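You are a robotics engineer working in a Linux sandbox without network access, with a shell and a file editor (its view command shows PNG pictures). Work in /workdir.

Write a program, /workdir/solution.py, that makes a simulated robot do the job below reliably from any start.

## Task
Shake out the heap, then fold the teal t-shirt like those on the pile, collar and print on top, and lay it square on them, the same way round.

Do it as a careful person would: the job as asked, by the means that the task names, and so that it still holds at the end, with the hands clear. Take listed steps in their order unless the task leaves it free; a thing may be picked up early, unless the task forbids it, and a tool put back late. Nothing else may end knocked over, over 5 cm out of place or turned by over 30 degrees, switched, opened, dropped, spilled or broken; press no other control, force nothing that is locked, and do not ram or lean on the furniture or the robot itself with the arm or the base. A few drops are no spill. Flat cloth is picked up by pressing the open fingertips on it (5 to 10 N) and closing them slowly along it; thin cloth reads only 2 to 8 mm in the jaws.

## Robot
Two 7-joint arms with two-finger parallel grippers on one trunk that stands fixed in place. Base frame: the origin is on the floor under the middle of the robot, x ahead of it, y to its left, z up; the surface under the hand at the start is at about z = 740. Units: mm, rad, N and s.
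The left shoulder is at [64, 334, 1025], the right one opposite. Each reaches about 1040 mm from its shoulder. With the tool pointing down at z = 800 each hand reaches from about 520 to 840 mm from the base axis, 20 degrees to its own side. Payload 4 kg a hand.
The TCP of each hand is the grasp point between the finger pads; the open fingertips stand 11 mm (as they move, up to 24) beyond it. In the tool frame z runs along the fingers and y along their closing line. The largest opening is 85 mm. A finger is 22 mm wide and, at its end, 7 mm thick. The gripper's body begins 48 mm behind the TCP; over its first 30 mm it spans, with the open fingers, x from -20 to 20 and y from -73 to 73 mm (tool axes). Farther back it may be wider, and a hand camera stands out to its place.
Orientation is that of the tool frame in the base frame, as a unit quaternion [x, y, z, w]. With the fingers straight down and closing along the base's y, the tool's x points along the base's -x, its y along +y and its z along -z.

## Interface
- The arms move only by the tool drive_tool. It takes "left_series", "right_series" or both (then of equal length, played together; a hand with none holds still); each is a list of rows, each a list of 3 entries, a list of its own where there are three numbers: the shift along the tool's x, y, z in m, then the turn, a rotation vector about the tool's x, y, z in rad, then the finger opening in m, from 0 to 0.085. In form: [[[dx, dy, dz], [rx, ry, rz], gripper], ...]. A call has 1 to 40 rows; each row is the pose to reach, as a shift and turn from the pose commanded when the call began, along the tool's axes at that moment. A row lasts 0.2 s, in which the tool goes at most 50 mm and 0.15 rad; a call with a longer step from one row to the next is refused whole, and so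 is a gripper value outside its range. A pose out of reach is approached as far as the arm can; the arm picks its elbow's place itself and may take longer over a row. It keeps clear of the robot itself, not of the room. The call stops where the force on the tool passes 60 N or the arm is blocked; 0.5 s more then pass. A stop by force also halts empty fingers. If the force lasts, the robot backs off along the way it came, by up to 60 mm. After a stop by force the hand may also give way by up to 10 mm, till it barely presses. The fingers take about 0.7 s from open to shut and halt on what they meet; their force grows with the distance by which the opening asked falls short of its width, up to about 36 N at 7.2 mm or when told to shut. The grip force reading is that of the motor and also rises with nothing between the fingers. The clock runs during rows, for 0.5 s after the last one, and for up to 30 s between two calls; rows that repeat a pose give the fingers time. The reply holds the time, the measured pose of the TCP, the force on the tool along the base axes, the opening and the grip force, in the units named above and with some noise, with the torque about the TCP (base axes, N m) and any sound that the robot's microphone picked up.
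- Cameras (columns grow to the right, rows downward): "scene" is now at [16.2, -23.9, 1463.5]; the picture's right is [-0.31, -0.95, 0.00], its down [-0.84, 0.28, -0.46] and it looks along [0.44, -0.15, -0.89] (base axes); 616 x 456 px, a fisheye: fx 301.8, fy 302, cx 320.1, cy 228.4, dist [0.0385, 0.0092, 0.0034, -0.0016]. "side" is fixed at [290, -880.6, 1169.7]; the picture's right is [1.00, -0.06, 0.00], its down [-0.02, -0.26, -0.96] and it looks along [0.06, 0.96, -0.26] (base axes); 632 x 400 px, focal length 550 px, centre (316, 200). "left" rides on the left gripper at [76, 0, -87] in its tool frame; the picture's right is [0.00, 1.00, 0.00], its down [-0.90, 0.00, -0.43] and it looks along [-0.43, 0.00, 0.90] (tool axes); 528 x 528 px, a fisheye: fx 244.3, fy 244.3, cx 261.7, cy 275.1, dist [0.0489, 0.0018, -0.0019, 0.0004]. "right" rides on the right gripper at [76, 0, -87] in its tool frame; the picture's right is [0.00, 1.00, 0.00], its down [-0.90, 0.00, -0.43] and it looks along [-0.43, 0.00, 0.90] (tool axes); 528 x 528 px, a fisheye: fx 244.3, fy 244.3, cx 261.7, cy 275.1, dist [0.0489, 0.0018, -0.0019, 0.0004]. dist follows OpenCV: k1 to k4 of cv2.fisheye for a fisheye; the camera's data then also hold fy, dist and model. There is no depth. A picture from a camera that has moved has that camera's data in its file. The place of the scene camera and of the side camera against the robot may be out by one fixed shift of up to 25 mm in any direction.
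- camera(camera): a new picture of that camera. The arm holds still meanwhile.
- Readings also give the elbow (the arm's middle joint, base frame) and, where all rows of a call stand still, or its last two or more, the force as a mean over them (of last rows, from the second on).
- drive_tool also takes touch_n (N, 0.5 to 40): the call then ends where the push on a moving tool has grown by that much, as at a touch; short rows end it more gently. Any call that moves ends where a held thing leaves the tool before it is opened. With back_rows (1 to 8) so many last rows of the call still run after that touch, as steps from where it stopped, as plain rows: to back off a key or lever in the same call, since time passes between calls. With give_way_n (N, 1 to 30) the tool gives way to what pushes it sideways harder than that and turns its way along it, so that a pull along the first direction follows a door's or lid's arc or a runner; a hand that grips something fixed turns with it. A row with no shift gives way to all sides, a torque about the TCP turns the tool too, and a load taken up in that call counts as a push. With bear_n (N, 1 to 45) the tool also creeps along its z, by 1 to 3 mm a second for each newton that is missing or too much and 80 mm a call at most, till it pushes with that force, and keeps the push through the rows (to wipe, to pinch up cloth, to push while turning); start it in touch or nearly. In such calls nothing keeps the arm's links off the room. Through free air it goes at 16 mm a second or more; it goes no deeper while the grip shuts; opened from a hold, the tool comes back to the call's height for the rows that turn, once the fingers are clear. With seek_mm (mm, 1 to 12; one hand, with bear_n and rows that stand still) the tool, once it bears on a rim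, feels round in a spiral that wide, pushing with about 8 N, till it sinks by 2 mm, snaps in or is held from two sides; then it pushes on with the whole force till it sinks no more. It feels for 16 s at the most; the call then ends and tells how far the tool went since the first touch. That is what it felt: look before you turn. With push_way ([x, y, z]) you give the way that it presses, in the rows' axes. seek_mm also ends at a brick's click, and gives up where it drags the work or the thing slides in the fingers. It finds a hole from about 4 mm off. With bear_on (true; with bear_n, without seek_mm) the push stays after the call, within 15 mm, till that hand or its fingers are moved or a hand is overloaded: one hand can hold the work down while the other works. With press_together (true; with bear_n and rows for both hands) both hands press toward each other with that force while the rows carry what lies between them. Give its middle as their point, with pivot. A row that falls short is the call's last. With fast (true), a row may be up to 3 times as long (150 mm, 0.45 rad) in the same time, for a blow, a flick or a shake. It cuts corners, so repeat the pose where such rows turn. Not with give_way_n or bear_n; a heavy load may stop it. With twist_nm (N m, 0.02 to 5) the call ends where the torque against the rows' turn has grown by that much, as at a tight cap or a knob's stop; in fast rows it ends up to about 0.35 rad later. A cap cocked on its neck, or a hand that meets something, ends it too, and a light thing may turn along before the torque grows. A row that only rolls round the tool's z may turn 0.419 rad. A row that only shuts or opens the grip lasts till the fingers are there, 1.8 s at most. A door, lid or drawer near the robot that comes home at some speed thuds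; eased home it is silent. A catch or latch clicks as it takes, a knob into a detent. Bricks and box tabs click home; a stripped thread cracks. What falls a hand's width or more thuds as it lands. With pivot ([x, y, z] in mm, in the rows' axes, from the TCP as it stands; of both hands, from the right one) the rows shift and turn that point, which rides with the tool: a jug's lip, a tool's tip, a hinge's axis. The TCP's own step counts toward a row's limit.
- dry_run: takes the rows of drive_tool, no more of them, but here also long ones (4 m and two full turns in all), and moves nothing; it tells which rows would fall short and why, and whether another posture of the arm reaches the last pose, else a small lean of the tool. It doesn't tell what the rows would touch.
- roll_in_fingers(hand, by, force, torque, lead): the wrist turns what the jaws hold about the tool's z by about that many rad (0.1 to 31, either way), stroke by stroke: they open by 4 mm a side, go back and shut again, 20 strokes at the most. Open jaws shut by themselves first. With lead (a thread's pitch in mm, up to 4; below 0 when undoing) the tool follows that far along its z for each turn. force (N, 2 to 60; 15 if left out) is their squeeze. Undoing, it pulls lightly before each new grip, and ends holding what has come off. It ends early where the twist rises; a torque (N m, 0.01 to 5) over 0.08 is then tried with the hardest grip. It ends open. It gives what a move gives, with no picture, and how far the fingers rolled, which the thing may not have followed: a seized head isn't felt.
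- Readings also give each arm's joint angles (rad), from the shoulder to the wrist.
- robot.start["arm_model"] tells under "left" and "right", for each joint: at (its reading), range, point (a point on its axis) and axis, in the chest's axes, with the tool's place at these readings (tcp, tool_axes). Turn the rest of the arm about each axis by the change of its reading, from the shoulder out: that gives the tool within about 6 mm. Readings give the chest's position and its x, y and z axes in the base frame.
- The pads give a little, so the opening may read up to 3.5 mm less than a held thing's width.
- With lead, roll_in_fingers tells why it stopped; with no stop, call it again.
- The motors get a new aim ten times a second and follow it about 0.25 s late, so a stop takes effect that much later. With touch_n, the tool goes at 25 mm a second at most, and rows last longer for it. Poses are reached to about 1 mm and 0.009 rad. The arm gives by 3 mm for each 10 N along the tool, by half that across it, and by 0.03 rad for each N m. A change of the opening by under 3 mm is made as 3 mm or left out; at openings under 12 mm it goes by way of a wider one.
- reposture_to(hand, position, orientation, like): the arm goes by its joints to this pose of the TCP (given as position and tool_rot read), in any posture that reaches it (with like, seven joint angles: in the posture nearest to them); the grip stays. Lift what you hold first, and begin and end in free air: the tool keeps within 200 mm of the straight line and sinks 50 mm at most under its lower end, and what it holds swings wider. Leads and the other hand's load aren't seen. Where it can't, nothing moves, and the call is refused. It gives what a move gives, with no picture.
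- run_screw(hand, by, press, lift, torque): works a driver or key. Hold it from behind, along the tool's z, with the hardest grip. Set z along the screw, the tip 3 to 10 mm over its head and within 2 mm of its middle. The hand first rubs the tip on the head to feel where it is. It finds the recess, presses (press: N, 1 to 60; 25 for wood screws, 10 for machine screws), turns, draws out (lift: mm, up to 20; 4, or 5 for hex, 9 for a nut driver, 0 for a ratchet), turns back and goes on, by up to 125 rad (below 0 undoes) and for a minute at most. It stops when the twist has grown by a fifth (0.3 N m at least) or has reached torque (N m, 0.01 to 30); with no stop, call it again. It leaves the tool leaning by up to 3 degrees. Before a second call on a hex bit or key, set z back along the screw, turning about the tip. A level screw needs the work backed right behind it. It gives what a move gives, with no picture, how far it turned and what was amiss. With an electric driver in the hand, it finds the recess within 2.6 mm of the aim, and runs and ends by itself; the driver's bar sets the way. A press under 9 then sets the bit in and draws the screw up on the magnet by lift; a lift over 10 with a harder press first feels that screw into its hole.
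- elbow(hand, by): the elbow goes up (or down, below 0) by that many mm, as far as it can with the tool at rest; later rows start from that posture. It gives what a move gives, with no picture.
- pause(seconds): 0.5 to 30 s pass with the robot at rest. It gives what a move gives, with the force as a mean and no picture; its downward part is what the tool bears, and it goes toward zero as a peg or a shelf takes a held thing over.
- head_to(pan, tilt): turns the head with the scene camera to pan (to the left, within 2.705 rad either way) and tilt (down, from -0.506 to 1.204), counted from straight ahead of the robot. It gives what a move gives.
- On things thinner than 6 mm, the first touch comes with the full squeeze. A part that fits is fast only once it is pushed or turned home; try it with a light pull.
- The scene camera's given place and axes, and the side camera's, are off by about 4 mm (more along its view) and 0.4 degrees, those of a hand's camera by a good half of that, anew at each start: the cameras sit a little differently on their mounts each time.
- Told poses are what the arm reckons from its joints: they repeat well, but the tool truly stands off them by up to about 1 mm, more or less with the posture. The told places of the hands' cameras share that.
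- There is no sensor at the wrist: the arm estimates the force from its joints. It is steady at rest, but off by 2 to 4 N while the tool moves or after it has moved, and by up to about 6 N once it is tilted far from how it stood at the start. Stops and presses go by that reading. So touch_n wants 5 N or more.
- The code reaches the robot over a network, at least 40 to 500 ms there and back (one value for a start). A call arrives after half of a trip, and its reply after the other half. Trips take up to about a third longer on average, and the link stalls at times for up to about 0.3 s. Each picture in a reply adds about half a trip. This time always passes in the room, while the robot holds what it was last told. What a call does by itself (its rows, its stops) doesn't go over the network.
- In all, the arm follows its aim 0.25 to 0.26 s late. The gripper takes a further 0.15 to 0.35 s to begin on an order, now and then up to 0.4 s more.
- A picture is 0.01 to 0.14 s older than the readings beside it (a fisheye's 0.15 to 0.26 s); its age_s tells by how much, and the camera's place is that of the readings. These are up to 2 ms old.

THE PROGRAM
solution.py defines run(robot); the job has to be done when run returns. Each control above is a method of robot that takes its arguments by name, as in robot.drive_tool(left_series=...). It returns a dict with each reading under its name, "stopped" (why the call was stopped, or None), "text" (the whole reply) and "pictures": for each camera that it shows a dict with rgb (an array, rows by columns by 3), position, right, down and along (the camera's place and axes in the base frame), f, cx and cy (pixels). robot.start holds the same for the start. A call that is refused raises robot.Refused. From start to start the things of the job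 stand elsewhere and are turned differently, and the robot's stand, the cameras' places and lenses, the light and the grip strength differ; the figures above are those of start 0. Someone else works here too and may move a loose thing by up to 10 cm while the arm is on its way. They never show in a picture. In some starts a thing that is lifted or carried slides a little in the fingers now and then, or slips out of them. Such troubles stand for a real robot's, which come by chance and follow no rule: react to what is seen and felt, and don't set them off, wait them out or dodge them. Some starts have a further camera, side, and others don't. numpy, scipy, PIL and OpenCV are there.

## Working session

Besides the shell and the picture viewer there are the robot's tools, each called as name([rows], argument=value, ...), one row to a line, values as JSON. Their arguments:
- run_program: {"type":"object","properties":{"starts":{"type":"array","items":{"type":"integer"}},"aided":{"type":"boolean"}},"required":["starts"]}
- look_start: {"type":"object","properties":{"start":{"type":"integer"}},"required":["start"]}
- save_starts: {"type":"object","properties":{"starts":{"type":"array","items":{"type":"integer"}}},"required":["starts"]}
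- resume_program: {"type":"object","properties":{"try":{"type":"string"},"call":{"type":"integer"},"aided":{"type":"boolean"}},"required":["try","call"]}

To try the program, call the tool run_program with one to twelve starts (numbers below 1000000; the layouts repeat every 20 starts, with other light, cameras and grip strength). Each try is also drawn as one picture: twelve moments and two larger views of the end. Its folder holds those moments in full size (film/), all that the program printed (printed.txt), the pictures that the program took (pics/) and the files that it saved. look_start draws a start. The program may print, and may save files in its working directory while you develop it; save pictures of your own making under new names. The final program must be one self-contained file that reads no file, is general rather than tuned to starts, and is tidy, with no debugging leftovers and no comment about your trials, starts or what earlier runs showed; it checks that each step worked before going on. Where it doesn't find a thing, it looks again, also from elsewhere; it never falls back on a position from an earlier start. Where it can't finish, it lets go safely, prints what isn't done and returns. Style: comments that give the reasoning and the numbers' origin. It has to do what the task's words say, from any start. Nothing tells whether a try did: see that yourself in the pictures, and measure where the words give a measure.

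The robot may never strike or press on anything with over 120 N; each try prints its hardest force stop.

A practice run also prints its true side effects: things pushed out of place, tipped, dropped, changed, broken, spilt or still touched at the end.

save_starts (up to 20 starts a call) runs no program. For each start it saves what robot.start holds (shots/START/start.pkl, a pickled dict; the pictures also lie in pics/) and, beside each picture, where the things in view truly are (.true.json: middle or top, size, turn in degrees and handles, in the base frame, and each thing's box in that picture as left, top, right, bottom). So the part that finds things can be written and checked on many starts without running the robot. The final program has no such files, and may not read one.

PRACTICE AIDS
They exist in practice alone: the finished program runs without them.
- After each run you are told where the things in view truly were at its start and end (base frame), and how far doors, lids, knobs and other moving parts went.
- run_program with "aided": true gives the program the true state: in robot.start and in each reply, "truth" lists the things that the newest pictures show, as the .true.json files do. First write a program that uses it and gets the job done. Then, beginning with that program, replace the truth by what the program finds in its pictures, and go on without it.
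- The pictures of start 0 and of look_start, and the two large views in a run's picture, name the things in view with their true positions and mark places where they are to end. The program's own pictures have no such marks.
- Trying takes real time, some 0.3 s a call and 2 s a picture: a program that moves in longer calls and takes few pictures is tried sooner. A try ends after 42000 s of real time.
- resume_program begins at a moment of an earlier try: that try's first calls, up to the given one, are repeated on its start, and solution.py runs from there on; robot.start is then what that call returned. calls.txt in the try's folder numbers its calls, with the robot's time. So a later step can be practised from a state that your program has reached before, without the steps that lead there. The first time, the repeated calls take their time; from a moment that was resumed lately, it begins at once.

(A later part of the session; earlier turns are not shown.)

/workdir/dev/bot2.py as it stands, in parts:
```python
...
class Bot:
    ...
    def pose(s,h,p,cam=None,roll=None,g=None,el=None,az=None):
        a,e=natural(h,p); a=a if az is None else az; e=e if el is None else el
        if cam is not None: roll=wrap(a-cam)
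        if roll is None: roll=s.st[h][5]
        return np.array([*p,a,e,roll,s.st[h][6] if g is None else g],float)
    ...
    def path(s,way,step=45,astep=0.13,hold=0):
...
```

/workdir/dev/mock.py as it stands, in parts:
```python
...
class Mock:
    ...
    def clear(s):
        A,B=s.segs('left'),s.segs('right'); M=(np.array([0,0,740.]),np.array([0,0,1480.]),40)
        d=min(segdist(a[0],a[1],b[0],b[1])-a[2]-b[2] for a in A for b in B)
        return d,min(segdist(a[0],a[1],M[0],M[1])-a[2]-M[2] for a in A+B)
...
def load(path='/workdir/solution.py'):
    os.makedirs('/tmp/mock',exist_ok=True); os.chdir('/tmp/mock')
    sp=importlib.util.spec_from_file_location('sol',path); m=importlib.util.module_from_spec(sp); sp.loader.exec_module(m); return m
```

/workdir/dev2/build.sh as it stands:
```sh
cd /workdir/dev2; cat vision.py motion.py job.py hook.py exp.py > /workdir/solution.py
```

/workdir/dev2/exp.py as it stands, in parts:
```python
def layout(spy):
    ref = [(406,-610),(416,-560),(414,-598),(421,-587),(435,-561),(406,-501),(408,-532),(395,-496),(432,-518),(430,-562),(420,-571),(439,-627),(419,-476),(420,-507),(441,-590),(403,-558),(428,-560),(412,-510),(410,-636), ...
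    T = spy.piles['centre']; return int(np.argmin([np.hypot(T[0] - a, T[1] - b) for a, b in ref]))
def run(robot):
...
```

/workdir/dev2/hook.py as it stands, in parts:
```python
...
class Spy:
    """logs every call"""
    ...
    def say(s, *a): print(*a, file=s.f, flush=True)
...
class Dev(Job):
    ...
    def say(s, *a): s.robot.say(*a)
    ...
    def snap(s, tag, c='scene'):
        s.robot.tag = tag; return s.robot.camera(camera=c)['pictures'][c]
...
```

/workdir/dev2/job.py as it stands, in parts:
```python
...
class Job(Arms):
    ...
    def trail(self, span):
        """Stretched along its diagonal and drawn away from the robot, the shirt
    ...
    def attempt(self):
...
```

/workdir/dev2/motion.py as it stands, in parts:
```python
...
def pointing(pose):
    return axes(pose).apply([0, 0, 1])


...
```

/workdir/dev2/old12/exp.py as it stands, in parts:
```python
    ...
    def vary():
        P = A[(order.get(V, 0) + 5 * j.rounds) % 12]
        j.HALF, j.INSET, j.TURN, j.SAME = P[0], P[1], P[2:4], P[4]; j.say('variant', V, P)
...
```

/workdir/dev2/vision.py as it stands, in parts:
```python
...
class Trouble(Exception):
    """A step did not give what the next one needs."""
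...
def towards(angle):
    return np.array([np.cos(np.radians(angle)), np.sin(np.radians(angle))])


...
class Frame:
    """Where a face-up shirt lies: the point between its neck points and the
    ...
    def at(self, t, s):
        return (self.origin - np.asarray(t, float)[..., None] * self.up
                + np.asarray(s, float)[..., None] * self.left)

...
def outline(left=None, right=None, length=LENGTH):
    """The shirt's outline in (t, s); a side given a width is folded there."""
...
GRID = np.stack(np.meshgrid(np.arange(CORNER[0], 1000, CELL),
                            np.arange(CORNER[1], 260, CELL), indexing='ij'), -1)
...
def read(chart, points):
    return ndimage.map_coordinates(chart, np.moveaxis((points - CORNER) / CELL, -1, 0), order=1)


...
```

```bash
cd /workdir/dev2 && cat main.py; echo -----; cat hook.py; echo -----; cat exp.py; echo -----; cat mk.py; echo -----; cat replay.py; echo ----; cat prof.py
```

```text
def run(robot):
    job = Job(robot)
    # An attempt takes about four minutes; none is begun after a quarter of an hour.
    for _ in range(10):
        try:
            job.attempt()
            print('The shirt lies folded on the pile.')
            return
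        except Trouble as trouble:
            print(f'Trouble in {job.stage}: {trouble}.')
        if job.reply['clock'] > 900:
            break
    if job.pile is not None:
        with suppress(Trouble):
            job.let_go()
    for hand in filter(job.holds, list(job.pose)):
        with suppress(Trouble):
            job.play({hand: [job.shifted(hand, grip=85)] * 4}, fast=False)
    print(f'Not done: the shirt does not lie neatly on the pile; the job ended in {job.stage}.')
-----


# ------------------------------------------------------------ development
import time, pickle, json, sys, traceback
MOCK = False
np.set_printoptions(precision=1, suppress=True, linewidth=200)
class Spy:
    """logs every call"""
    def __init__(s, robot):
        s.r = robot; s.start = robot.start; s.Refused = robot.Refused; s.n = 0; s.t0 = time.time(); s.f = open('log.txt', 'w'); s.truth = None; s.piles = None; s.note(robot.start); s.tag = ''
    def say(s, *a): print(*a, file=s.f, flush=True)
    def note(s, r):
        T = r.get('truth') or []
        for t in T:
            if t['name'] == 'teal t-shirt': s.truth = t
        p = [t for t in T if t['name'].startswith('folded') and t['centre'][2] > 760]
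        if p: s.piles = p[0]
    def __getattr__(s, name):
        def call(**k):
            r = getattr(s.r, name)(**k); s.n += 1; s.note(r)
            st = [f.name for f in traceback.extract_stack()[:-1] if f.name not in ('call', 'play', 'move', 'look', 'run', 'work', 'view', 'spread', 'fold_sides', 'carry', '<listcomp>', '<dictcomp>', 'sweep', 'snap') and 'solution' in f.filename]
            if name == 'camera':
                c = k['camera']; tag = s.tag or st[0]; s.tag = ''
                s.say(f'#{s.n} pic {c} {tag}', *([s.truth['own_corners'], s.truth['neck'], s.truth['top_z']] if s.truth else []))
                if not MOCK: pickle.dump((s.n, c, tag, r['pictures'][c], s.truth, s.piles), open(f'p{s.n:03d}_{c}_{tag}.pkl', 'wb'))
            else:
                rows = len(k.get('left_series') or k.get('right_series') or [])
                s.say(f"#{s.n} [{time.time()-s.t0:.0f}s {r['clock']:.1f}] {name[:5]} {'/'.join(st)} ({rows})", *[f"| {h[0]} {r[h+'_position']} F{r[h+'_ft_force']} o{r[h+'_opening']}" for h in HANDS], 'STOP ' + str(r['stopped']) if r.get('stopped') else '')
                s.say('   q', r['left_joint angles'], r['right_joint angles'])
                if 'short' in r['text'][:400] or 'could not' in r['text'][:400]: s.say('   TEXT', r['text'][:400].replace('\n', ' '))
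            return r
        return call
def local_view(pics, f, z, res, T, S):
    t, s = np.meshgrid(np.arange(*T, res), np.arange(S[1], S[0], -res), indexing='ij'); P = np.dstack([f.at(t, s), np.full(t.shape, z)])
    im = np.zeros(t.shape + (3,), np.uint8); best = np.zeros(t.shape)
    for p in pics:
        uv = project(p, P); d = P - p['position']; w = -d[..., 2] / np.linalg.norm(d, axis=2) * (uv[..., 1] - p["cy"] < 38); k = w > best
        im[k] = cv2.remap(p['rgb'], uv[..., 0], uv[..., 1], cv2.INTER_CUBIC)[k]; best[k] = w[k]
    return im, (lambda t, s: (int(round((S[1] - s) / res)), int(round((t - T[0]) / res))))
def dots(im, px, poly, col=(255, 0, 0)):
    for t, s in rim(poly, 8)[0]: cv2.circle(im, px(t, s), 0, col, -1)
    return im
class Dev(Job):
    seen = []; k = 0
    def say(s, *a): s.robot.say(*a)
    def look(s, c):
        p = super().look(c); s.seen = s.seen[-3:] + [p]; return p
    def snap(s, tag, c='scene'):
        s.robot.tag = tag; return s.robot.camera(camera=c)['pictures'][c]
    def keep(s, tag, im):
        s.k += 1; cv2.imwrite(f'v{s.k:02d}_{tag}.png', np.ascontiguousarray(im[:, :, ::-1]))
    def play(s, rows, fast):
        super().play(rows, fast); s.say('   st', json.dumps({h: v.round(3).tolist() for h, v in s.pose.items()}))
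    def find_pile(s):
        super().find_pile(); t = s.robot.piles
        if t: s.say('PILE', s.pile.origin, round(s.pile.angle, 1), 'true centre at', np.array(s.pile.local(np.array(t['centre'], float))), round(wrap(t['yaw'] + 90 - s.pile.angle), 1))
    def measure(s, guess, left=None, right=None):
        L, flat = super().measure(guess, left, right)
        tag = 'A' if left is None else 'B' if right is None else 'C'
        s.say('LAY', tag, L.frame.origin, round(L.frame.angle, 1), flat, 'l', np.array([L.edge(1, t, t + 40) for t in range(60, 660, 112)]), 'r', np.array([L.edge(-1, t, t + 40) for t in range(60, 660, 112)]), 'end', np.array([L.end(v) for v in (100, 0, -100)]), 'print', np.array(L.print))
        if not MOCK:
            S = (-380, 380) if tag == 'A' else (-380, 200) if tag == 'B' else (-200, 200)
            im, px = local_view(s.seen[-2:], L.frame, 744, 1.5, (-40, 730), S); s.keep(tag, dots(im, px, outline(left, right)))
        return L, flat
    def starting_over(s, t):
        s.say('TROUBLE', t, s.reply['clock']); s.snap('trouble'); s.troubles = s.troubles + [str(t)]
        if s.troubles.count(str(t)) >= 3: raise t
    troubles = []
    def take_sleeve(s, span):
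        s.say('SPAN', round(span)); super().take_sleeve(span)
    rounds = 0; force = 0
    def inspect(s, strip):
        err = None; s.rounds += 1
        try: super().inspect(strip)
        except Trouble as e: err = e
        s.say('VERDICT', err); s.final()
        if s.rounds <= s.force: s.vary(); raise Trouble('forced')
        if err and not s.force: raise err
    def check_hold(s, *hands):
        name = traceback.extract_stack()[-2].name; super().check_hold(*hands)
        if name in s.SNAP: s.snap(name)
    SNAP = ('stack', 'shake')
    def final(s):
        p = s.seen[-1]; s.snap('final')
        if not MOCK:
            im, px = local_view([p], s.pile, 792, 1, (-50, 420), (-200, 200)); s.keep('final', dots(im, px, outline(HALF_FOLDED, HALF_FOLDED, FOLDED_LENGTH)))
        T = s.robot.truth
        if T: s.say('END corners', np.array(s.pile.local(np.array(T['corners'], float))).T.round().tolist(), 'own', np.array(s.pile.local(np.array(T['own_corners'], float))).T.round().tolist(), 'neck', np.array(s.pile.local(np.array(T['neck'], float))), 'top', T['top_z'], T['lies_open'])
def layout(spy):
    ref = [(406,-610),(416,-560),(414,-598),(421,-587),(435,-561),(406,-501),(408,-532),(395,-496),(432,-518),(430,-562),(420,-571),(439,-627),(419,-476),(420,-507),(441,-590),(403,-558),(428,-560),(412,-510),(410,-636),(420,-560)]
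    T = spy.piles['centre']; return int(np.argmin([np.hypot(T[0] - a, T[1] - b) for a, b in ref]))
-----
def layout(spy):
    ref = [(406,-610),(416,-560),(414,-598),(421,-587),(435,-561),(406,-501),(408,-532),(395,-496),(432,-518),(430,-562),(420,-571),(439,-627),(419,-476),(420,-507),(441,-590),(403,-558),(428,-560),(412,-510),(410,-636),(420,-560)]
    T = spy.piles['centre']; return int(np.argmin([np.hypot(T[0] - a, T[1] - b) for a, b in ref]))
def run(robot):
    spy = Spy(robot); j = Dev(spy); V = layout(spy)
    A = [(70,55,10,20), (70,55,25,20), (80,55,10,20), (80,55,25,20), (80,65,0,15), (90,55,10,20)]
    order = {11:3, 6:1, 13:2, 14:0, 15:4, 16:5, 17:0, 19:1, 0:2, 3:3, 12:5, 18:4}
    P = A[order.get(V, 0)]
    j.HALF, j.INSET, j.TURN = 140, P[:2], P[2:]; j.say('variant', V, P)
    j.PATIENCE = 0
    try:
        j.work()
    except Trouble as e:
        j.say('TROUBLE final', e); print('trouble', e); j.snap('trouble')
-----
"""kinematic check with scripted maps"""
import sys,json,traceback; sys.path.insert(0,'/workdir/dev')
from mock import *
import cv2
m=load(); m.MOCK=True; cur={}
def paint(*polys):
    M=np.full(m.GRID.shape[:2],-1,np.float32)
    for p in polys: cv2.fillPoly(M,[((np.array(p,float)-m.CORNER)/m.CELL)[:,::-1].round().astype(np.int32)],1.)
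    return M
def printed(M,f):
    M[paint(f.at([155,155,180,180],[-85,85,85,-85]))>0]=-1; return M
def plan(pics,z=744,pile=None):
    fr=sys._getframe(); names=[]; loc={}
    while fr: names.append(fr.f_code.co_name); loc.setdefault(fr.f_code.co_name,fr.f_locals); fr=fr.f_back
    if 'find_pile' in names or 'inspect' in names: return printed(paint(cur['pile'].at(*m.outline(141,141,362).T)),cur['pile'])
    if 'take_end' in names:
        a=np.linspace(0,2*np.pi,30); c=np.array([390,-140.]); sg=cur['turn']
        return paint(c+100*np.c_[np.cos(a),np.sin(a)],c+sg*np.array([[60,0],[90,125],[0,60]]))
    if 'take_sleeve' in names: return paint([(520,60),(680,90),(780,200),(800,-450),(600,-230)])
    if 'take_hem' in names:
        y=loc['take_hem']['y']; return paint([(310,y+238),(800,y+238),(800,y-238),(335,y-238)])
    L=loc['measure']; return printed(paint(L['guess'].at(*m.outline(L.get('left'),L.get('right')).T)),L['guess'])
m.plan=plan
m.Dev.starting_over=lambda s,t: print('  over:',t)
def lowest(s,axis):
    return s.pose['left'][:3]-110*m.pointing(s.pose['left'])-[0,0,76],np.r_[axis,1040]
m.Job.lowest=lowest
if hasattr(m,'has_print'): m.has_print=lambda *a: sys._getframe(1).f_code.co_name!='take_sleeve'
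for n in map(int,sys.argv[1].split(',')):
    T=json.load(open(f'/workdir/shots/{n}/pics/000_scene.true.json'))['things']
    t=[t for t in T if t['name'].startswith('folded')][0]; a=t['yaw']+90; cur['pile']=m.Frame(np.array(t['centre'][:2])+180*m.towards(a),a); cur['turn']=-1 if n in(3,8,10,17) else 1
    r=Mock(n,truth=lambda s:T); r.verbose=len(sys.argv)>2; print('== layout',n); m.run(r); print(n,round(r.t),r.n)
-----
"""runs the program on the kinematic mock with the real pictures of an earlier run"""
import sys,glob,pickle,re,traceback,json,io,contextlib; sys.path.insert(0,'/workdir/dev')
from mock import *
import cv2
m=load(); m.MOCK=True
for d in sys.argv[1:]:
    d='/workdir/runs/'+d; n=int(d.split('start')[-1])%20
    Q={}
    for f in sorted(glob.glob(d+'/p*.pkl')):
        g=pickle.load(open(f,'rb')); Q.setdefault((g[1],g[2]),[]).append(g[3])
    T=json.load(open(f'/workdir/shots/{n}/pics/000_scene.true.json'))['things']
    def pic(s,c):
        names=[f.name for f in traceback.extract_stack()]
        if c=='scene':
            p=dict(Q['scene','final'][0])
            if 'take_sleeve' in names:
                p['rgb']=cv2.imread('/workdir/runs/010_start10/film/03_69s.png')[:,:,::-1]
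            return p
        for key,tag in (('inspect','final'),('stack','stack'),('measure','fold_sides'),('begin','begin'),('take_end','take_end'),('take_lowest','take_lowest'),('take_sleeve','take_sleeve'),('take_hem','take_hem')):
            if key in names:
                q=Q[c,tag]; return q.pop(0) if len(q)>1 else q[0]
    r=Mock(n,pic=pic,truth=lambda s:T); spy=m.Spy(r); j=m.Dev(spy); j.PATIENCE=0; j.HALF=147
    try:
        with contextlib.redirect_stdout(io.StringIO()): j.work()
        print(d[-11:],'ok')
    except m.Trouble as e: print(d[-11:],'TROUBLE',e)
    if len(sys.argv)<4: print(''.join(l[:200] for l in open('log.txt') if re.match('LAY|VERD|SPAN',l)))
----
import sys,glob,pickle,re,ast,numpy as np
exec(open('vision.py').read()); exec(open('motion.py').read()); exec(open('job.py').read())
np.set_printoptions(precision=0,suppress=True,linewidth=220)
for r in sys.argv[1].split(','):
  for d in sorted(glob.glob(f'/workdir/runs/{r}_*')):
    var=C=None; pile=None; last=None
    for l in open(d+'/log.txt'):
        if l.startswith('variant'): nv=l.split(' ',2)[2].strip(); var=nv
        if l.startswith('PILE'):
            m=re.match(r'PILE \[\s*(\S+)\s+(\S+)\s*\] (\S+)',l); pile=Frame([float(m[1]),float(m[2])],float(m[3]))
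        if l.startswith('LAY C'):
            a=re.findall(r'\[([^\]]*)\]',l); C=[np.array(x.split(),float) for x in a[1:3]]
        m=re.match(r'#(\d+) pic right inspect',l)
        if m: last=glob.glob(f'{d}/p{int(m[1]):03d}_*')[0]
        if l.startswith('END'):
            n,c,tag,pic,T,P=pickle.load(open(last,'rb'))
            L=Lay(plan([pic],PILE_TOP+14),pile)
            t,s=pile.local(np.array(T['corners'],float)); k=t>200
            le=np.array([L.edge(1,a,a+30) for a in (60,130,200)]); ri=np.array([L.edge(-1,a,a+30) for a in (60,130,200)])
            print(d[-2:],var,'| strip L',C[0][[0,3,5]],'R',C[1][[0,3,5]],'| final L',le,round(s[k].max()),'R',ri,round(-s[k].min()),'| flare',round(le[0]+ri[0]-C[0][0]-C[1][0]),'fold',round(np.ptp(s[k])-C[0][3]-C[1][3]),'t',t[k],'col',round(L.end(0,-1)),'pr',np.array(L.print),T['top_z'])
```

```bash
cd /workdir/dev && cat mock.py; echo ----; cat vv.py; echo ----; cat zf.py; echo ---; cat show.py; ls /workdir/runs | tail -50; ls /workdir/runs/014_start2* 2>/dev/null | head -60
```

```text
"""kinematic stand-in for the robot: checks row limits, reach and joint ranges; no cloth"""
import numpy as np, pickle, sys, os, importlib.util
from scipy.spatial.transform import Rotation as Rot
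sys.path.insert(0,'/workdir/dev')
from kin import Arm
H=('left','right')
def segdist(a,b,c,d):
    t=np.linspace(0,1,12)[:,None]; P=a+(b-a)*t; Q=c+(d-c)*t
    return np.linalg.norm(P[:,None]-Q[None],axis=2).min()
class Mock:
    verbose=False
    class Refused(Exception): pass
    def __init__(s,n=0,pic=None,truth=None):
        s.start=pickle.load(open(f'/workdir/shots/{n}/start.pkl','rb')); s.arm={h:Arm(s.start,h) for h in H}
        s.q={h:np.array(s.start[h+'_joint angles']) for h in H}; s.c={h:s.arm[h].fk(s.q[h])[:2] for h in H}; s.g={h:85. for h in H}; s.t=0; s.n=0; s.pic=pic; s.truth=truth
        if truth: s.start['truth']=truth(s)
    def rep(s,**k):
        s.n+=1; r=dict(clock=s.t,stopped=None,text='',pictures={})
        for h in H:
            p,R,_,_=s.arm[h].fk(s.q[h]); r.update({h+'_position':p.round(1).tolist(),h+'_tool_rot':Rot.from_matrix(R).as_quat().tolist(),h+'_ft_force':[0,0,0],h+'_opening':max(s.g[h],3.5),h+'_joint angles':s.q[h].round(2).tolist(),h+'_gripper_force':0})
        if s.truth: r['truth']=s.truth(s)
        r.update(k); return r
    def segs(s,h):
        p,R,P,A=s.arm[h].fk(s.q[h]); w=p-309.5*R[:,2]
        return [(P[1]*[1,1,0]+[0,0,740],P[1],55),(P[1],P[3],50),(P[3],w,48),(w,p-60*R[:,2],45),(p-60*R[:,2],p+20*R[:,2],20),(p-100*R[:,2],p-100*R[:,2]+80*R[:,0],30)]
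    def clear(s):
        A,B=s.segs('left'),s.segs('right'); M=(np.array([0,0,740.]),np.array([0,0,1480.]),40)
        d=min(segdist(a[0],a[1],b[0],b[1])-a[2]-b[2] for a in A for b in B)
        return d,min(segdist(a[0],a[1],M[0],M[1])-a[2]-M[2] for a in A+B)
    def drive_tool(s,left_series=None,right_series=None,fast=False,**k):
        S={h:r for h,r in(('left',left_series),('right',right_series)) if r}; n=len(next(iter(S.values()))); assert n<=40
        c0=dict(s.c); worst=0; dq=0; cl=(999,999); lim=0
        for i in range(n):
            for h,r in S.items():
                p=c0[h][0]+c0[h][1]@np.array(r[i][0])*1000; R=c0[h][1]@Rot.from_rotvec(r[i][1]).as_matrix(); f=3 if fast else 1
                st=np.linalg.norm(p-s.c[h][0]); an=np.linalg.norm(Rot.from_matrix(s.c[h][1].T@R).as_rotvec())
                if st>50*f+1e-6 or an>0.15*f+1e-6: print('!! STEP',s.n+1,h,i,st,an)
                q,e,ea=s.arm[h].ik(p,R,s.q[h],it=25); worst=max(worst,e,ea*300); dq=max(dq,abs(q-s.q[h]).max()); s.q[h]=q; s.c[h]=(p,R); s.g[h]=r[i][2]*1000
            cl=np.minimum(cl,s.clear())
        s.t+=0.2*n+0.8
        if worst>2 or dq>0.6 or min(cl)<10: print([f.name for f in __import__("traceback").extract_stack() if "solution" in f.filename and f.name not in ("call","play","move","run","work")][:4],f'call {s.n+1}: err {worst:.0f} dq {dq:.2f} clear {cl.round()}',*[s.q[h].round(1) for h in H])
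        if s.verbose: print(s.n+1,*[s.q[h].round(1) for h in H],cl.round())
        if worst>40: raise SystemExit('kinematics failed')
        return s.rep()
    def reposture_to(s,hand,position,orientation,like=None):
        R=Rot.from_quat(orientation).as_matrix(); s.q[hand],e,_=s.arm[hand].ik(np.array(position),R,like); s.c[hand]=(np.array(position,float),R); s.t+=8
        if e>2: print('!! rep',e)
        return s.rep()
    def head_to(s,pan,tilt): s.t+=1.5; return s.rep()
    def pause(s,seconds): s.t+=seconds; return s.rep()
    def camera(s,camera):
        s.t+=0.4; return s.rep(pictures={camera:s.pic(s,camera) if s.pic else s.start['pictures'][camera]})
def load(path='/workdir/solution.py'):
    os.makedirs('/tmp/mock',exist_ok=True); os.chdir('/tmp/mock')
    sp=importlib.util.spec_from_file_location('sol',path); m=importlib.util.module_from_spec(sp); sp.loader.exec_module(m); return m
----
import sys,glob,re,cv2,numpy as np
from mont import tile,label,runs
from geo import save
ims=[]; sc=float(sys.argv[3]); pat=sys.argv[4].split(',') if len(sys.argv)>4 else ['']
for r in sys.argv[1].split(','):
  for d in (runs(r) if '_' not in r else ['/workdir/runs/'+r]):
    for f in sorted(glob.glob(d+'/v*.png')):
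        t=f.split('/')[-1][:-4]
        if not any(t.endswith(p) for p in pat): continue
        im=cv2.imread(f)[:,:,::-1]
        if im.shape[1]>600: im=im[:,:430]
        ims.append(label(cv2.resize(im,None,fx=sc,fy=sc,interpolation=cv2.INTER_AREA),d.split('start')[-1]+' '+t))
save('/workdir/view/a.png',tile(ims,int(sys.argv[2])))
----
import sys,pickle,glob,cv2,numpy as np
from mont import *
# oblique zoom on the pile from a saved picture
r=sys.argv[1]; tag=sys.argv[2]; cols=int(sys.argv[3]); N=int(sys.argv[4]); idx=int(sys.argv[5]) if len(sys.argv)>5 else 0
ims=[]
for d in runs(r):
    g=get(d,tag)
    if not g: continue
    g=g[idx]; p=g[3]; c=np.array(g[4]['centre'],float) if g[4] else np.array([420,-560,790.])
    o=np.array(p['position'],float); f=c-o; D=np.linalg.norm(f); f/=D; rt=np.cross(f,[0,0,1.]); rt/=np.linalg.norm(rt); dn=np.cross(f,rt)
    u,v=np.meshgrid(np.linspace(-270,270,N),np.linspace(-250,250,int(N*250/270)))
    P=c+u[...,None]*rt+v[...,None]*dn; uv=project(p,P.reshape(-1,3)).reshape(P.shape[:2]+(2,)).astype(np.float32)
    ims.append(label(cv2.remap(p['rgb'],uv[...,0],uv[...,1],cv2.INTER_CUBIC),d.split('start')[-1]))
save('/workdir/view/a.png',tile(ims,cols))
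---
import sys,glob,pickle,cv2,numpy as np
from mont import *
# show.py cols scale run:num,num ...
ims=[]; sc=float(sys.argv[2])
for a in sys.argv[3:]:
    r,ns=a.split(':')
    for n in ns.split(','):
        g=pickle.load(open(glob.glob(f'/workdir/runs/{r}/p{int(n):03d}_*')[0],'rb'))
        im=marks(g[3]['rgb'].copy(),g[3],g[4])
        if g[1]=='scene': im=im[:,50:578]
        ims.append(label(cv2.resize(im,None,fx=sc,fy=sc,interpolation=cv2.INTER_AREA),r[-2:]+' '+n+' '+g[2]))
save('/workdir/view/a.png',tile(ims,int(sys.argv[1])))
010_start0
010_start1
010_start10
010_start12
010_start18
010_start2
010_start3
010_start4
010_start5
010_start7
010_start8
010_start9
011_start20
011_start23
011_start26
011_start31
011_start32
011_start33
011_start34
011_start35
011_start36
011_start37
011_start38
011_start39
012_start20
012_start23
012_start26
012_start31
012_start32
012_start33
012_start34
012_start35
012_start36
012_start37
012_start38
012_start39
014_start60
014_start63
014_start66
014_start71
014_start72
014_start73
014_start74
014_start75
014_start76
014_start77
014_start78
014_start79
015_start60
016_start66
```

```bash
cd /workdir/dev2 && python3 - <<'E'
s=open('hook.py').read()
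s=s.replace("""('call', 'play', 'move', 'look', 'run', 'work', 'view', 'spread', 'fold_sides', 'carry', '<listcomp>', '<dictcomp>', 'sweep', 'snap')""",
"""('call', 'play', 'move', 'look', 'run', 'attempt', 'view', 'shake_out', 'fold_sides', 'carry', '<listcomp>', '<dictcomp>', 'sweep', 'snap', 'take_up', 'drive')""")
s=s.replace("""if 'short' in r['text'][:400] or 'could not' in r['text'][:400]: s.say('   TEXT', r['text'][:400].replace('\\n', ' '))""",
"""if 'short' in r['text'][:400] or 'could not' in r['text'][:400] or 'out of reach' in r['text'] or r.get('stopped'): s.say('   TEXT', r['text'][:500].replace('\\n', ' '))""")
a=s.index("    def starting_over"); b=s.index("    rounds = 0; force = 0")
s=s[:a]+'''    def trail(s, span):
        h = super().trail(span); s.say('SPAN', round(span), 'hem hand', h); return h
    def take_up(s):
        s.say('TAKEUP', s.neck and (s.neck[0].origin, round(s.neck[0].angle), s.neck[1:])); return super().take_up()
'''+s[b:]
s=s.replace("""        if s.rounds <= s.force: s.vary(); raise Trouble('forced')
        if err and not s.force: raise err
""","""        if s.rounds <= s.force: raise Trouble('forced')
        if err: raise err
""")
s=s[:s.index('def layout(spy)')]
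s+='''def layout(spy):
    ref = [(406,-610),(416,-560),(414,-598),(421,-587),(435,-561),(406,-501),(408,-532),(395,-496),(432,-518),(430,-562),(420,-571),(439,-627),(419,-476),(420,-507),(441,-590),(403,-558),(428,-560),(412,-510),(410,-636),(420,-560)]
    T = spy.piles['centre']; return int(np.argmin([np.hypot(T[0] - a, T[1] - b) for a, b in ref]))
def drive(j, tries=10, limit=900):
    for k in range(tries):
        try:
            j.attempt(); j.say('DONE', k, j.reply['clock']); print('done at attempt', k + 1); return True
        except Trouble as t:
            j.say('TROUBLE', j.stage, t, j.reply['clock']); print('trouble', j.stage, t); j.snap('trouble')
        if j.reply['clock'] > limit: break
    j.say('GAVE UP'); return False
'''
open('hook.py','w').write(s)
open('exp.py','w').write('''def run(robot):
    spy = Spy(robot); j = Dev(spy); V = layout(spy)
    j.say('variant', V, 'nominal')
    drive(j, 1)
''')
E
cat > mk.py <<'E'
"""kinematic check with scripted maps: mk.py layouts scenario"""
import sys,json,traceback; sys.path.insert(0,'/workdir/dev')
from mock import *
import cv2
m=load(); m.MOCK=True; cur={}; SC=sys.argv[2] if len(sys.argv)>2 else 'nominal'
def paint(*polys):
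    M=np.full(m.GRID.shape[:2],-1,np.float32)
    for p in polys: cv2.fillPoly(M,[((np.array(p,float)-m.CORNER)/m.CELL)[:,::-1].round().astype(np.int32)],1.)
    return M
def printed(M,f):
    M[paint(f.at([155,155,180,180],[-85,85,85,-85]))>0]=-1; return M
def plan(pics,z=744,pile=None):
    fr=sys._getframe(); names=[]; loc={}
    while fr: names.append(fr.f_code.co_name); loc.setdefault(fr.f_code.co_name,fr.f_locals); fr=fr.f_back
    if 'find_pile' in names or 'inspect' in names: return printed(paint(cur['pile'].at(*m.outline(141,141,362).T)),cur['pile'])
    if 'take_end' in names:
        a=np.linspace(0,2*np.pi,30); c=np.array([390,-140.]); sg=cur['turn']
        return paint(c+100*np.c_[np.cos(a),np.sin(a)],c+sg*np.array([[60,0],[90,125],[0,60]]))
    if 'trail' in names or 'take_trailing' in names:
        if SC=='hemright' and not cur.get('once'):
            if 'take_trailing' in names: cur['once']=1
            return paint([(520,-260),(680,-290),(780,-450),(800,200),(600,-30)])
        if 'take_trailing' in names and loc['take_trailing']['hand']=='right': return paint([(500,20),(680,90),(780,200),(800,-400),(600,-200)])
        return paint([(520,60),(680,90),(780,200),(800,-450),(600,-230)])
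    if 'take_hem' in names:
        y=loc['take_hem']['y']; return paint([(310,y+238),(800,y+238),(800,y-238),(335,y-238)])
    L=loc['measure']; M=paint(L['guess'].at(*m.outline(L.get('left'),L.get('right')).T))
    if SC=='facedown' and not cur.get('once'): cur['once']=1; return M
    return printed(M,L['guess'])
m.plan=plan
def lowest(s,axis):
    o=s.pose['left'][:3]-110*m.pointing(s.pose['left'])-[0,0,76]
    if SC=='miss' and not cur.get('once'): cur['once']=1; return o,np.r_[axis+[0,-160],1100]
    return o,np.r_[axis,1040]
m.Job.lowest=lowest
ch=m.Dev.check_hold
def check_hold(s,*h):
    ch(s,*h); names=[f.name for f in traceback.extract_stack()]; cur['k']=cur.get('k',0)+1
    if SC.startswith('fail') and cur['k']==int(SC[4:]): raise m.Trouble('injected in '+'/'.join(names[4:-1]))
m.Dev.check_hold=check_hold
for n in map(int,sys.argv[1].split(',')):
    T=json.load(open(f'/workdir/shots/{n}/pics/000_scene.true.json'))['things']; cur.clear()
    t=[t for t in T if t['name'].startswith('folded')][0]; a=t['yaw']+90; cur['pile']=m.Frame(np.array(t['centre'][:2])+180*m.towards(a),a); cur['turn']=-1 if n in(3,8,10,17) else 1
    r=Mock(n,truth=lambda s:T); r.verbose=len(sys.argv)>3; print('== layout',n,SC)
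    j=m.Dev(m.Spy(r)); j.force=1 if SC=='redo' else 0; m.drive(j,3); print(n,round(r.t),r.n,'checks',cur['k'])
E
sh build.sh; time python3 mk.py 11,18,3 | grep -v shake
```

```text
== layout 11 nominal
['drive', 'attempt', 'fold_sides', 'fold_side'] call 69: err 0 dq 0.28 clear [  7. 125.] [ 1.1  0.7 -0.1  1.6  0.1  0.8 -1.2] [ 0.4  1.1  0.3  1.   0.   0.3 -0.4]
done at attempt 1
11 189 95 checks 15
== layout 18 nominal
['drive', 'attempt', 'fold_sides', 'fold_side'] call 69: err 0 dq 0.28 clear [  7. 125.] [ 1.1  0.7 -0.1  1.6  0.1  0.8 -1.2] [ 0.4  1.1  0.3  1.   0.   0.3 -0.4]
done at attempt 1
18 189 95 checks 15
== layout 3 nominal
['drive', 'attempt', 'fold_sides', 'fold_side'] call 69: err 0 dq 0.28 clear [  7. 125.] [ 1.1  0.7 -0.1  1.6  0.1  0.8 -1.2] [ 0.4  1.1  0.3  1.   0.   0.3 -0.4]
done at attempt 1
3 188 94 checks 15
real	0m14.308s
user	0m14.313s
sys	0m0.100s
```

```bash
cd /workdir/dev2 && for sc in redo facedown hemright miss; do python3 mk.py 11,12 $sc | grep -v "fold_side'\] call"; done 2>&1 | cut -c1-220
```

```text
== layout 11 redo
['drive', 'attempt', 'shake_out', 'take_lowest'] call 18: err 0 dq 0.62 clear [560. 244.] [-0.5  1.4 -1.4  1.3 -0.3  1.  -1.4] [ 0.2  0.1 -0.   0.6 -0.   0.6  0. ]
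['drive', 'attempt', 'shake_out', 'lay_by_sleeves'] call 36: err 0 dq 0.61 clear [440. 244.] [ 0.3  0.2 -0.   0.6 -0.   1.7  1.6] [-0.3  0.2 -0.   0.6 -0.   1.8  1.6]
['drive', 'attempt', 'shake_out', 'lay_by_hem'] call 47: err 0 dq 0.63 clear [282. 238.] [ 0.5  0.1  0.   0.6 -0.   1.4  1.2] [-0.   0.   0.   0.6 -0.   1.5  1.2]
trouble laying on the pile forced
['drive', 'attempt', 'shake_out', 'take_lowest'] call 105: err 0 dq 0.62 clear [560. 244.] [-0.5  1.4 -1.4  1.3 -0.3  1.  -1.4] [ 0.2  0.1 -0.   0.6 -0.   0.6  0. ]
['drive', 'attempt', 'shake_out', 'lay_by_hem'] call 123: err 0 dq 0.63 clear [282. 237.] [ 0.5  0.1 -0.   0.6 -0.   1.4  1.2] [-0.1  0.  -0.   0.6 -0.   1.5  1.2]
['drive', 'attempt', 'shake_out', 'lay_by_hem'] call 135: err 0 dq 0.63 clear [282. 238.] [ 0.5  0.1  0.   0.6 -0.   1.4  1.2] [-0.   0.   0.   0.6 -0.   1.5  1.2]
done at attempt 2
11 364 183 checks 31
== layout 12 redo
['drive', 'attempt', 'shake_out', 'take_lowest'] call 18: err 0 dq 0.62 clear [560. 245.] [-0.5  1.4 -1.4  1.3 -0.3  1.  -1.4] [ 0.2  0.1 -0.   0.6 -0.   0.6  0. ]
['drive', 'attempt', 'shake_out', 'lay_by_sleeves'] call 36: err 0 dq 0.61 clear [434. 244.] [ 0.2  0.1 -0.   0.6 -0.   1.8  1.6] [-0.2  0.1 -0.   0.6 -0.   1.8  1.6]
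['drive', 'attempt', 'shake_out', 'lay_by_hem'] call 47: err 0 dq 0.63 clear [280. 245.] [ 0.4  0.1  0.   0.6 -0.   1.5  1.2] [ 0.1  0.   0.   0.6 -0.   1.5  1.2]
trouble laying on the pile forced
['drive', 'attempt', 'shake_out', 'take_lowest'] call 104: err 0 dq 0.62 clear [560. 245.] [-0.5  1.4 -1.4  1.3 -0.3  1.  -1.4] [ 0.2  0.1 -0.   0.6 -0.   0.6  0. ]
['drive', 'attempt', 'shake_out', 'lay_by_hem'] call 122: err 0 dq 0.63 clear [280. 244.] [ 0.4  0.1 -0.   0.6 -0.   1.5  1.2] [ 0.1  0.  -0.   0.6 -0.   1.5  1.2]
['drive', 'attempt', 'shake_out', 'lay_by_hem'] call 134: err 0 dq 0.63 clear [280. 245.] [ 0.4  0.1  0.   0.6 -0.   1.5  1.2] [ 0.1  0.   0.   0.6 -0.   1.5  1.2]
done at attempt 2
12 352 181 checks 31
== layout 11 facedown
['drive', 'attempt', 'shake_out', 'take_lowest'] call 18: err 0 dq 0.62 clear [560. 244.] [-0.5  1.4 -1.4  1.3 -0.3  1.  -1.4] [ 0.2  0.1 -0.   0.6 -0.   0.6  0. ]
['drive', 'attempt', 'shake_out', 'lay_by_sleeves'] call 36: err 0 dq 0.61 clear [440. 244.] [ 0.3  0.2 -0.   0.6 -0.   1.7  1.6] [-0.3  0.2 -0.   0.6 -0.   1.8  1.6]
['drive', 'attempt', 'shake_out', 'lay_by_hem'] call 47: err 0 dq 0.63 clear [282. 238.] [ 0.5  0.1  0.   0.6 -0.   1.4  1.2] [-0.   0.   0.   0.6 -0.   1.5  1.2]
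trouble shaking out the shirt lies face down
['drive', 'attempt', 'shake_out', 'take_lowest'] call 66: err 0 dq 0.62 clear [560. 244.] [-0.5  1.4 -1.4  1.3 -0.3  1.  -1.4] [ 0.2  0.1 -0.   0.6 -0.   0.6  0. ]
['drive', 'attempt', 'shake_out', 'lay_by_hem'] call 84: err 0 dq 0.63 clear [282. 237.] [ 0.5  0.1 -0.   0.6 -0.   1.4  1.2] [-0.1  0.  -0.   0.6 -0.   1.5  1.2]
['drive', 'attempt', 'shake_out', 'lay_by_hem'] call 96: err 0 dq 0.63 clear [282. 238.] [ 0.5  0.1  0.   0.6 -0.   1.4  1.2] [-0.   0.   0.   0.6 -0.   1.5  1.2]
done at attempt 2
11 286 144 checks 26
== layout 12 facedown
['drive', 'attempt', 'shake_out', 'take_lowest'] call 18: err 0 dq 0.62 clear [560. 245.] [-0.5  1.4 -1.4  1.3 -0.3  1.  -1.4] [ 0.2  0.1 -0.   0.6 -0.   0.6  0. ]
['drive', 'attempt', 'shake_out', 'lay_by_sleeves'] call 36: err 0 dq 0.61 clear [434. 244.] [ 0.2  0.1 -0.   0.6 -0.   1.8  1.6] [-0.2  0.1 -0.   0.6 -0.   1.8  1.6]
['drive', 'attempt', 'shake_out', 'lay_by_hem'] call 47: err 0 dq 0.63 clear [280. 245.] [ 0.4  0.1  0.   0.6 -0.   1.5  1.2] [ 0.1  0.   0.   0.6 -0.   1.5  1.2]
trouble shaking out the shirt lies face down
['drive', 'attempt', 'shake_out', 'take_lowest'] call 66: err 0 dq 0.62 clear [560. 245.] [-0.5  1.4 -1.4  1.3 -0.3  1.  -1.4] [ 0.2  0.1 -0.   0.6 -0.   0.6  0. ]
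['drive', 'attempt', 'shake_out', 'lay_by_hem'] call 84: err 0 dq 0.63 clear [280. 244.] [ 0.4  0.1 -0.   0.6 -0.   1.5  1.2] [ 0.1  0.  -0.   0.6 -0.   1.5  1.2]
['drive', 'attempt', 'shake_out', 'lay_by_hem'] call 96: err 0 dq 0.63 clear [280. 245.] [ 0.4  0.1  0.   0.6 -0.   1.5  1.2] [ 0.1  0.   0.   0.6 -0.   1.5  1.2]
done at attempt 2
12 280 143 checks 26
== layout 11 hemright
['drive', 'attempt', 'shake_out', 'take_lowest'] call 18: err 0 dq 0.62 clear [560. 244.] [-0.5  1.4 -1.4  1.3 -0.3  1.  -1.4] [ 0.2  0.1 -0.   0.6 -0.   0.6  0. ]
['drive', 'attempt', 'shake_out', 'lay_by_hem'] call 35: err 0 dq 0.63 clear [282. 238.] [ 0.5  0.1  0.   0.6 -0.   1.4  1.2] [-0.1  0.   0.   0.6 -0.   1.5  1.2]
['drive', 'attempt', 'shake_out', 'lay_by_hem'] call 47: err 0 dq 0.63 clear [282. 238.] [ 0.5  0.1  0.   0.6 -0.   1.4  1.2] [-0.   0.   0.   0.6 -0.   1.5  1.2]
done at attempt 1
11 192 95 checks 16
== layout 12 hemright
['drive', 'attempt', 'shake_out', 'take_lowest'] call 18: err 0 dq 0.62 clear [560. 245.] [-0.5  1.4 -1.4  1.3 -0.3  1.  -1.4] [ 0.2  0.1 -0.   0.6 -0.   0.6  0. ]
['drive', 'attempt', 'shake_out', 'lay_by_hem'] call 35: err 0 dq 0.63 clear [280. 245.] [ 0.4  0.1  0.   0.6 -0.   1.5  1.2] [ 0.1  0.  -0.   0.6 -0.   1.5  1.2]
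['drive', 'attempt', 'shake_out', 'lay_by_hem'] call 47: err 0 dq 0.63 clear [280. 245.] [ 0.4  0.1  0.   0.6 -0.   1.5  1.2] [ 0.1  0.   0.   0.6 -0.   1.5  1.2]
done at attempt 1
12 186 94 checks 16
== layout 11 miss
['drive', 'attempt', 'shake_out', 'take_lowest'] call 18: err 0 dq 0.62 clear [560. 244.] [-0.5  1.4 -1.4  1.3 -0.3  1.  -1.4] [ 0.2  0.1 -0.   0.6 -0.   0.6  0. ]
['drive', 'attempt', 'shake_out', 'lay_by_sleeves'] call 36: err 0 dq 0.61 clear [440. 244.] [ 0.3  0.2 -0.   0.6 -0.   1.7  1.6] [-0.3  0.2 -0.   0.6 -0.   1.8  1.6]
['drive', 'attempt', 'shake_out', 'lay_by_hem'] call 47: err 0 dq 0.63 clear [282. 238.] [ 0.5  0.1  0.   0.6 -0.   1.4  1.2] [-0.   0.   0.   0.6 -0.   1.5  1.2]
done at attempt 1
11 189 95 checks 15
== layout 12 miss
['drive', 'attempt', 'shake_out', 'take_lowest'] call 18: err 0 dq 0.62 clear [560. 245.] [-0.5  1.4 -1.4  1.3 -0.3  1.  -1.4] [ 0.2  0.1 -0.   0.6 -0.   0.6  0. ]
['drive', 'attempt', 'shake_out', 'lay_by_sleeves'] call 36: err 0 dq 0.61 clear [434. 244.] [ 0.2  0.1 -0.   0.6 -0.   1.8  1.6] [-0.2  0.1 -0.   0.6 -0.   1.8  1.6]
['drive', 'attempt', 'shake_out', 'lay_by_hem'] call 47: err 0 dq 0.63 clear [280. 245.] [ 0.4  0.1  0.   0.6 -0.   1.5  1.2] [ 0.1  0.   0.   0.6 -0.   1.5  1.2]
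done at attempt 1
12 183 94 checks 15
```

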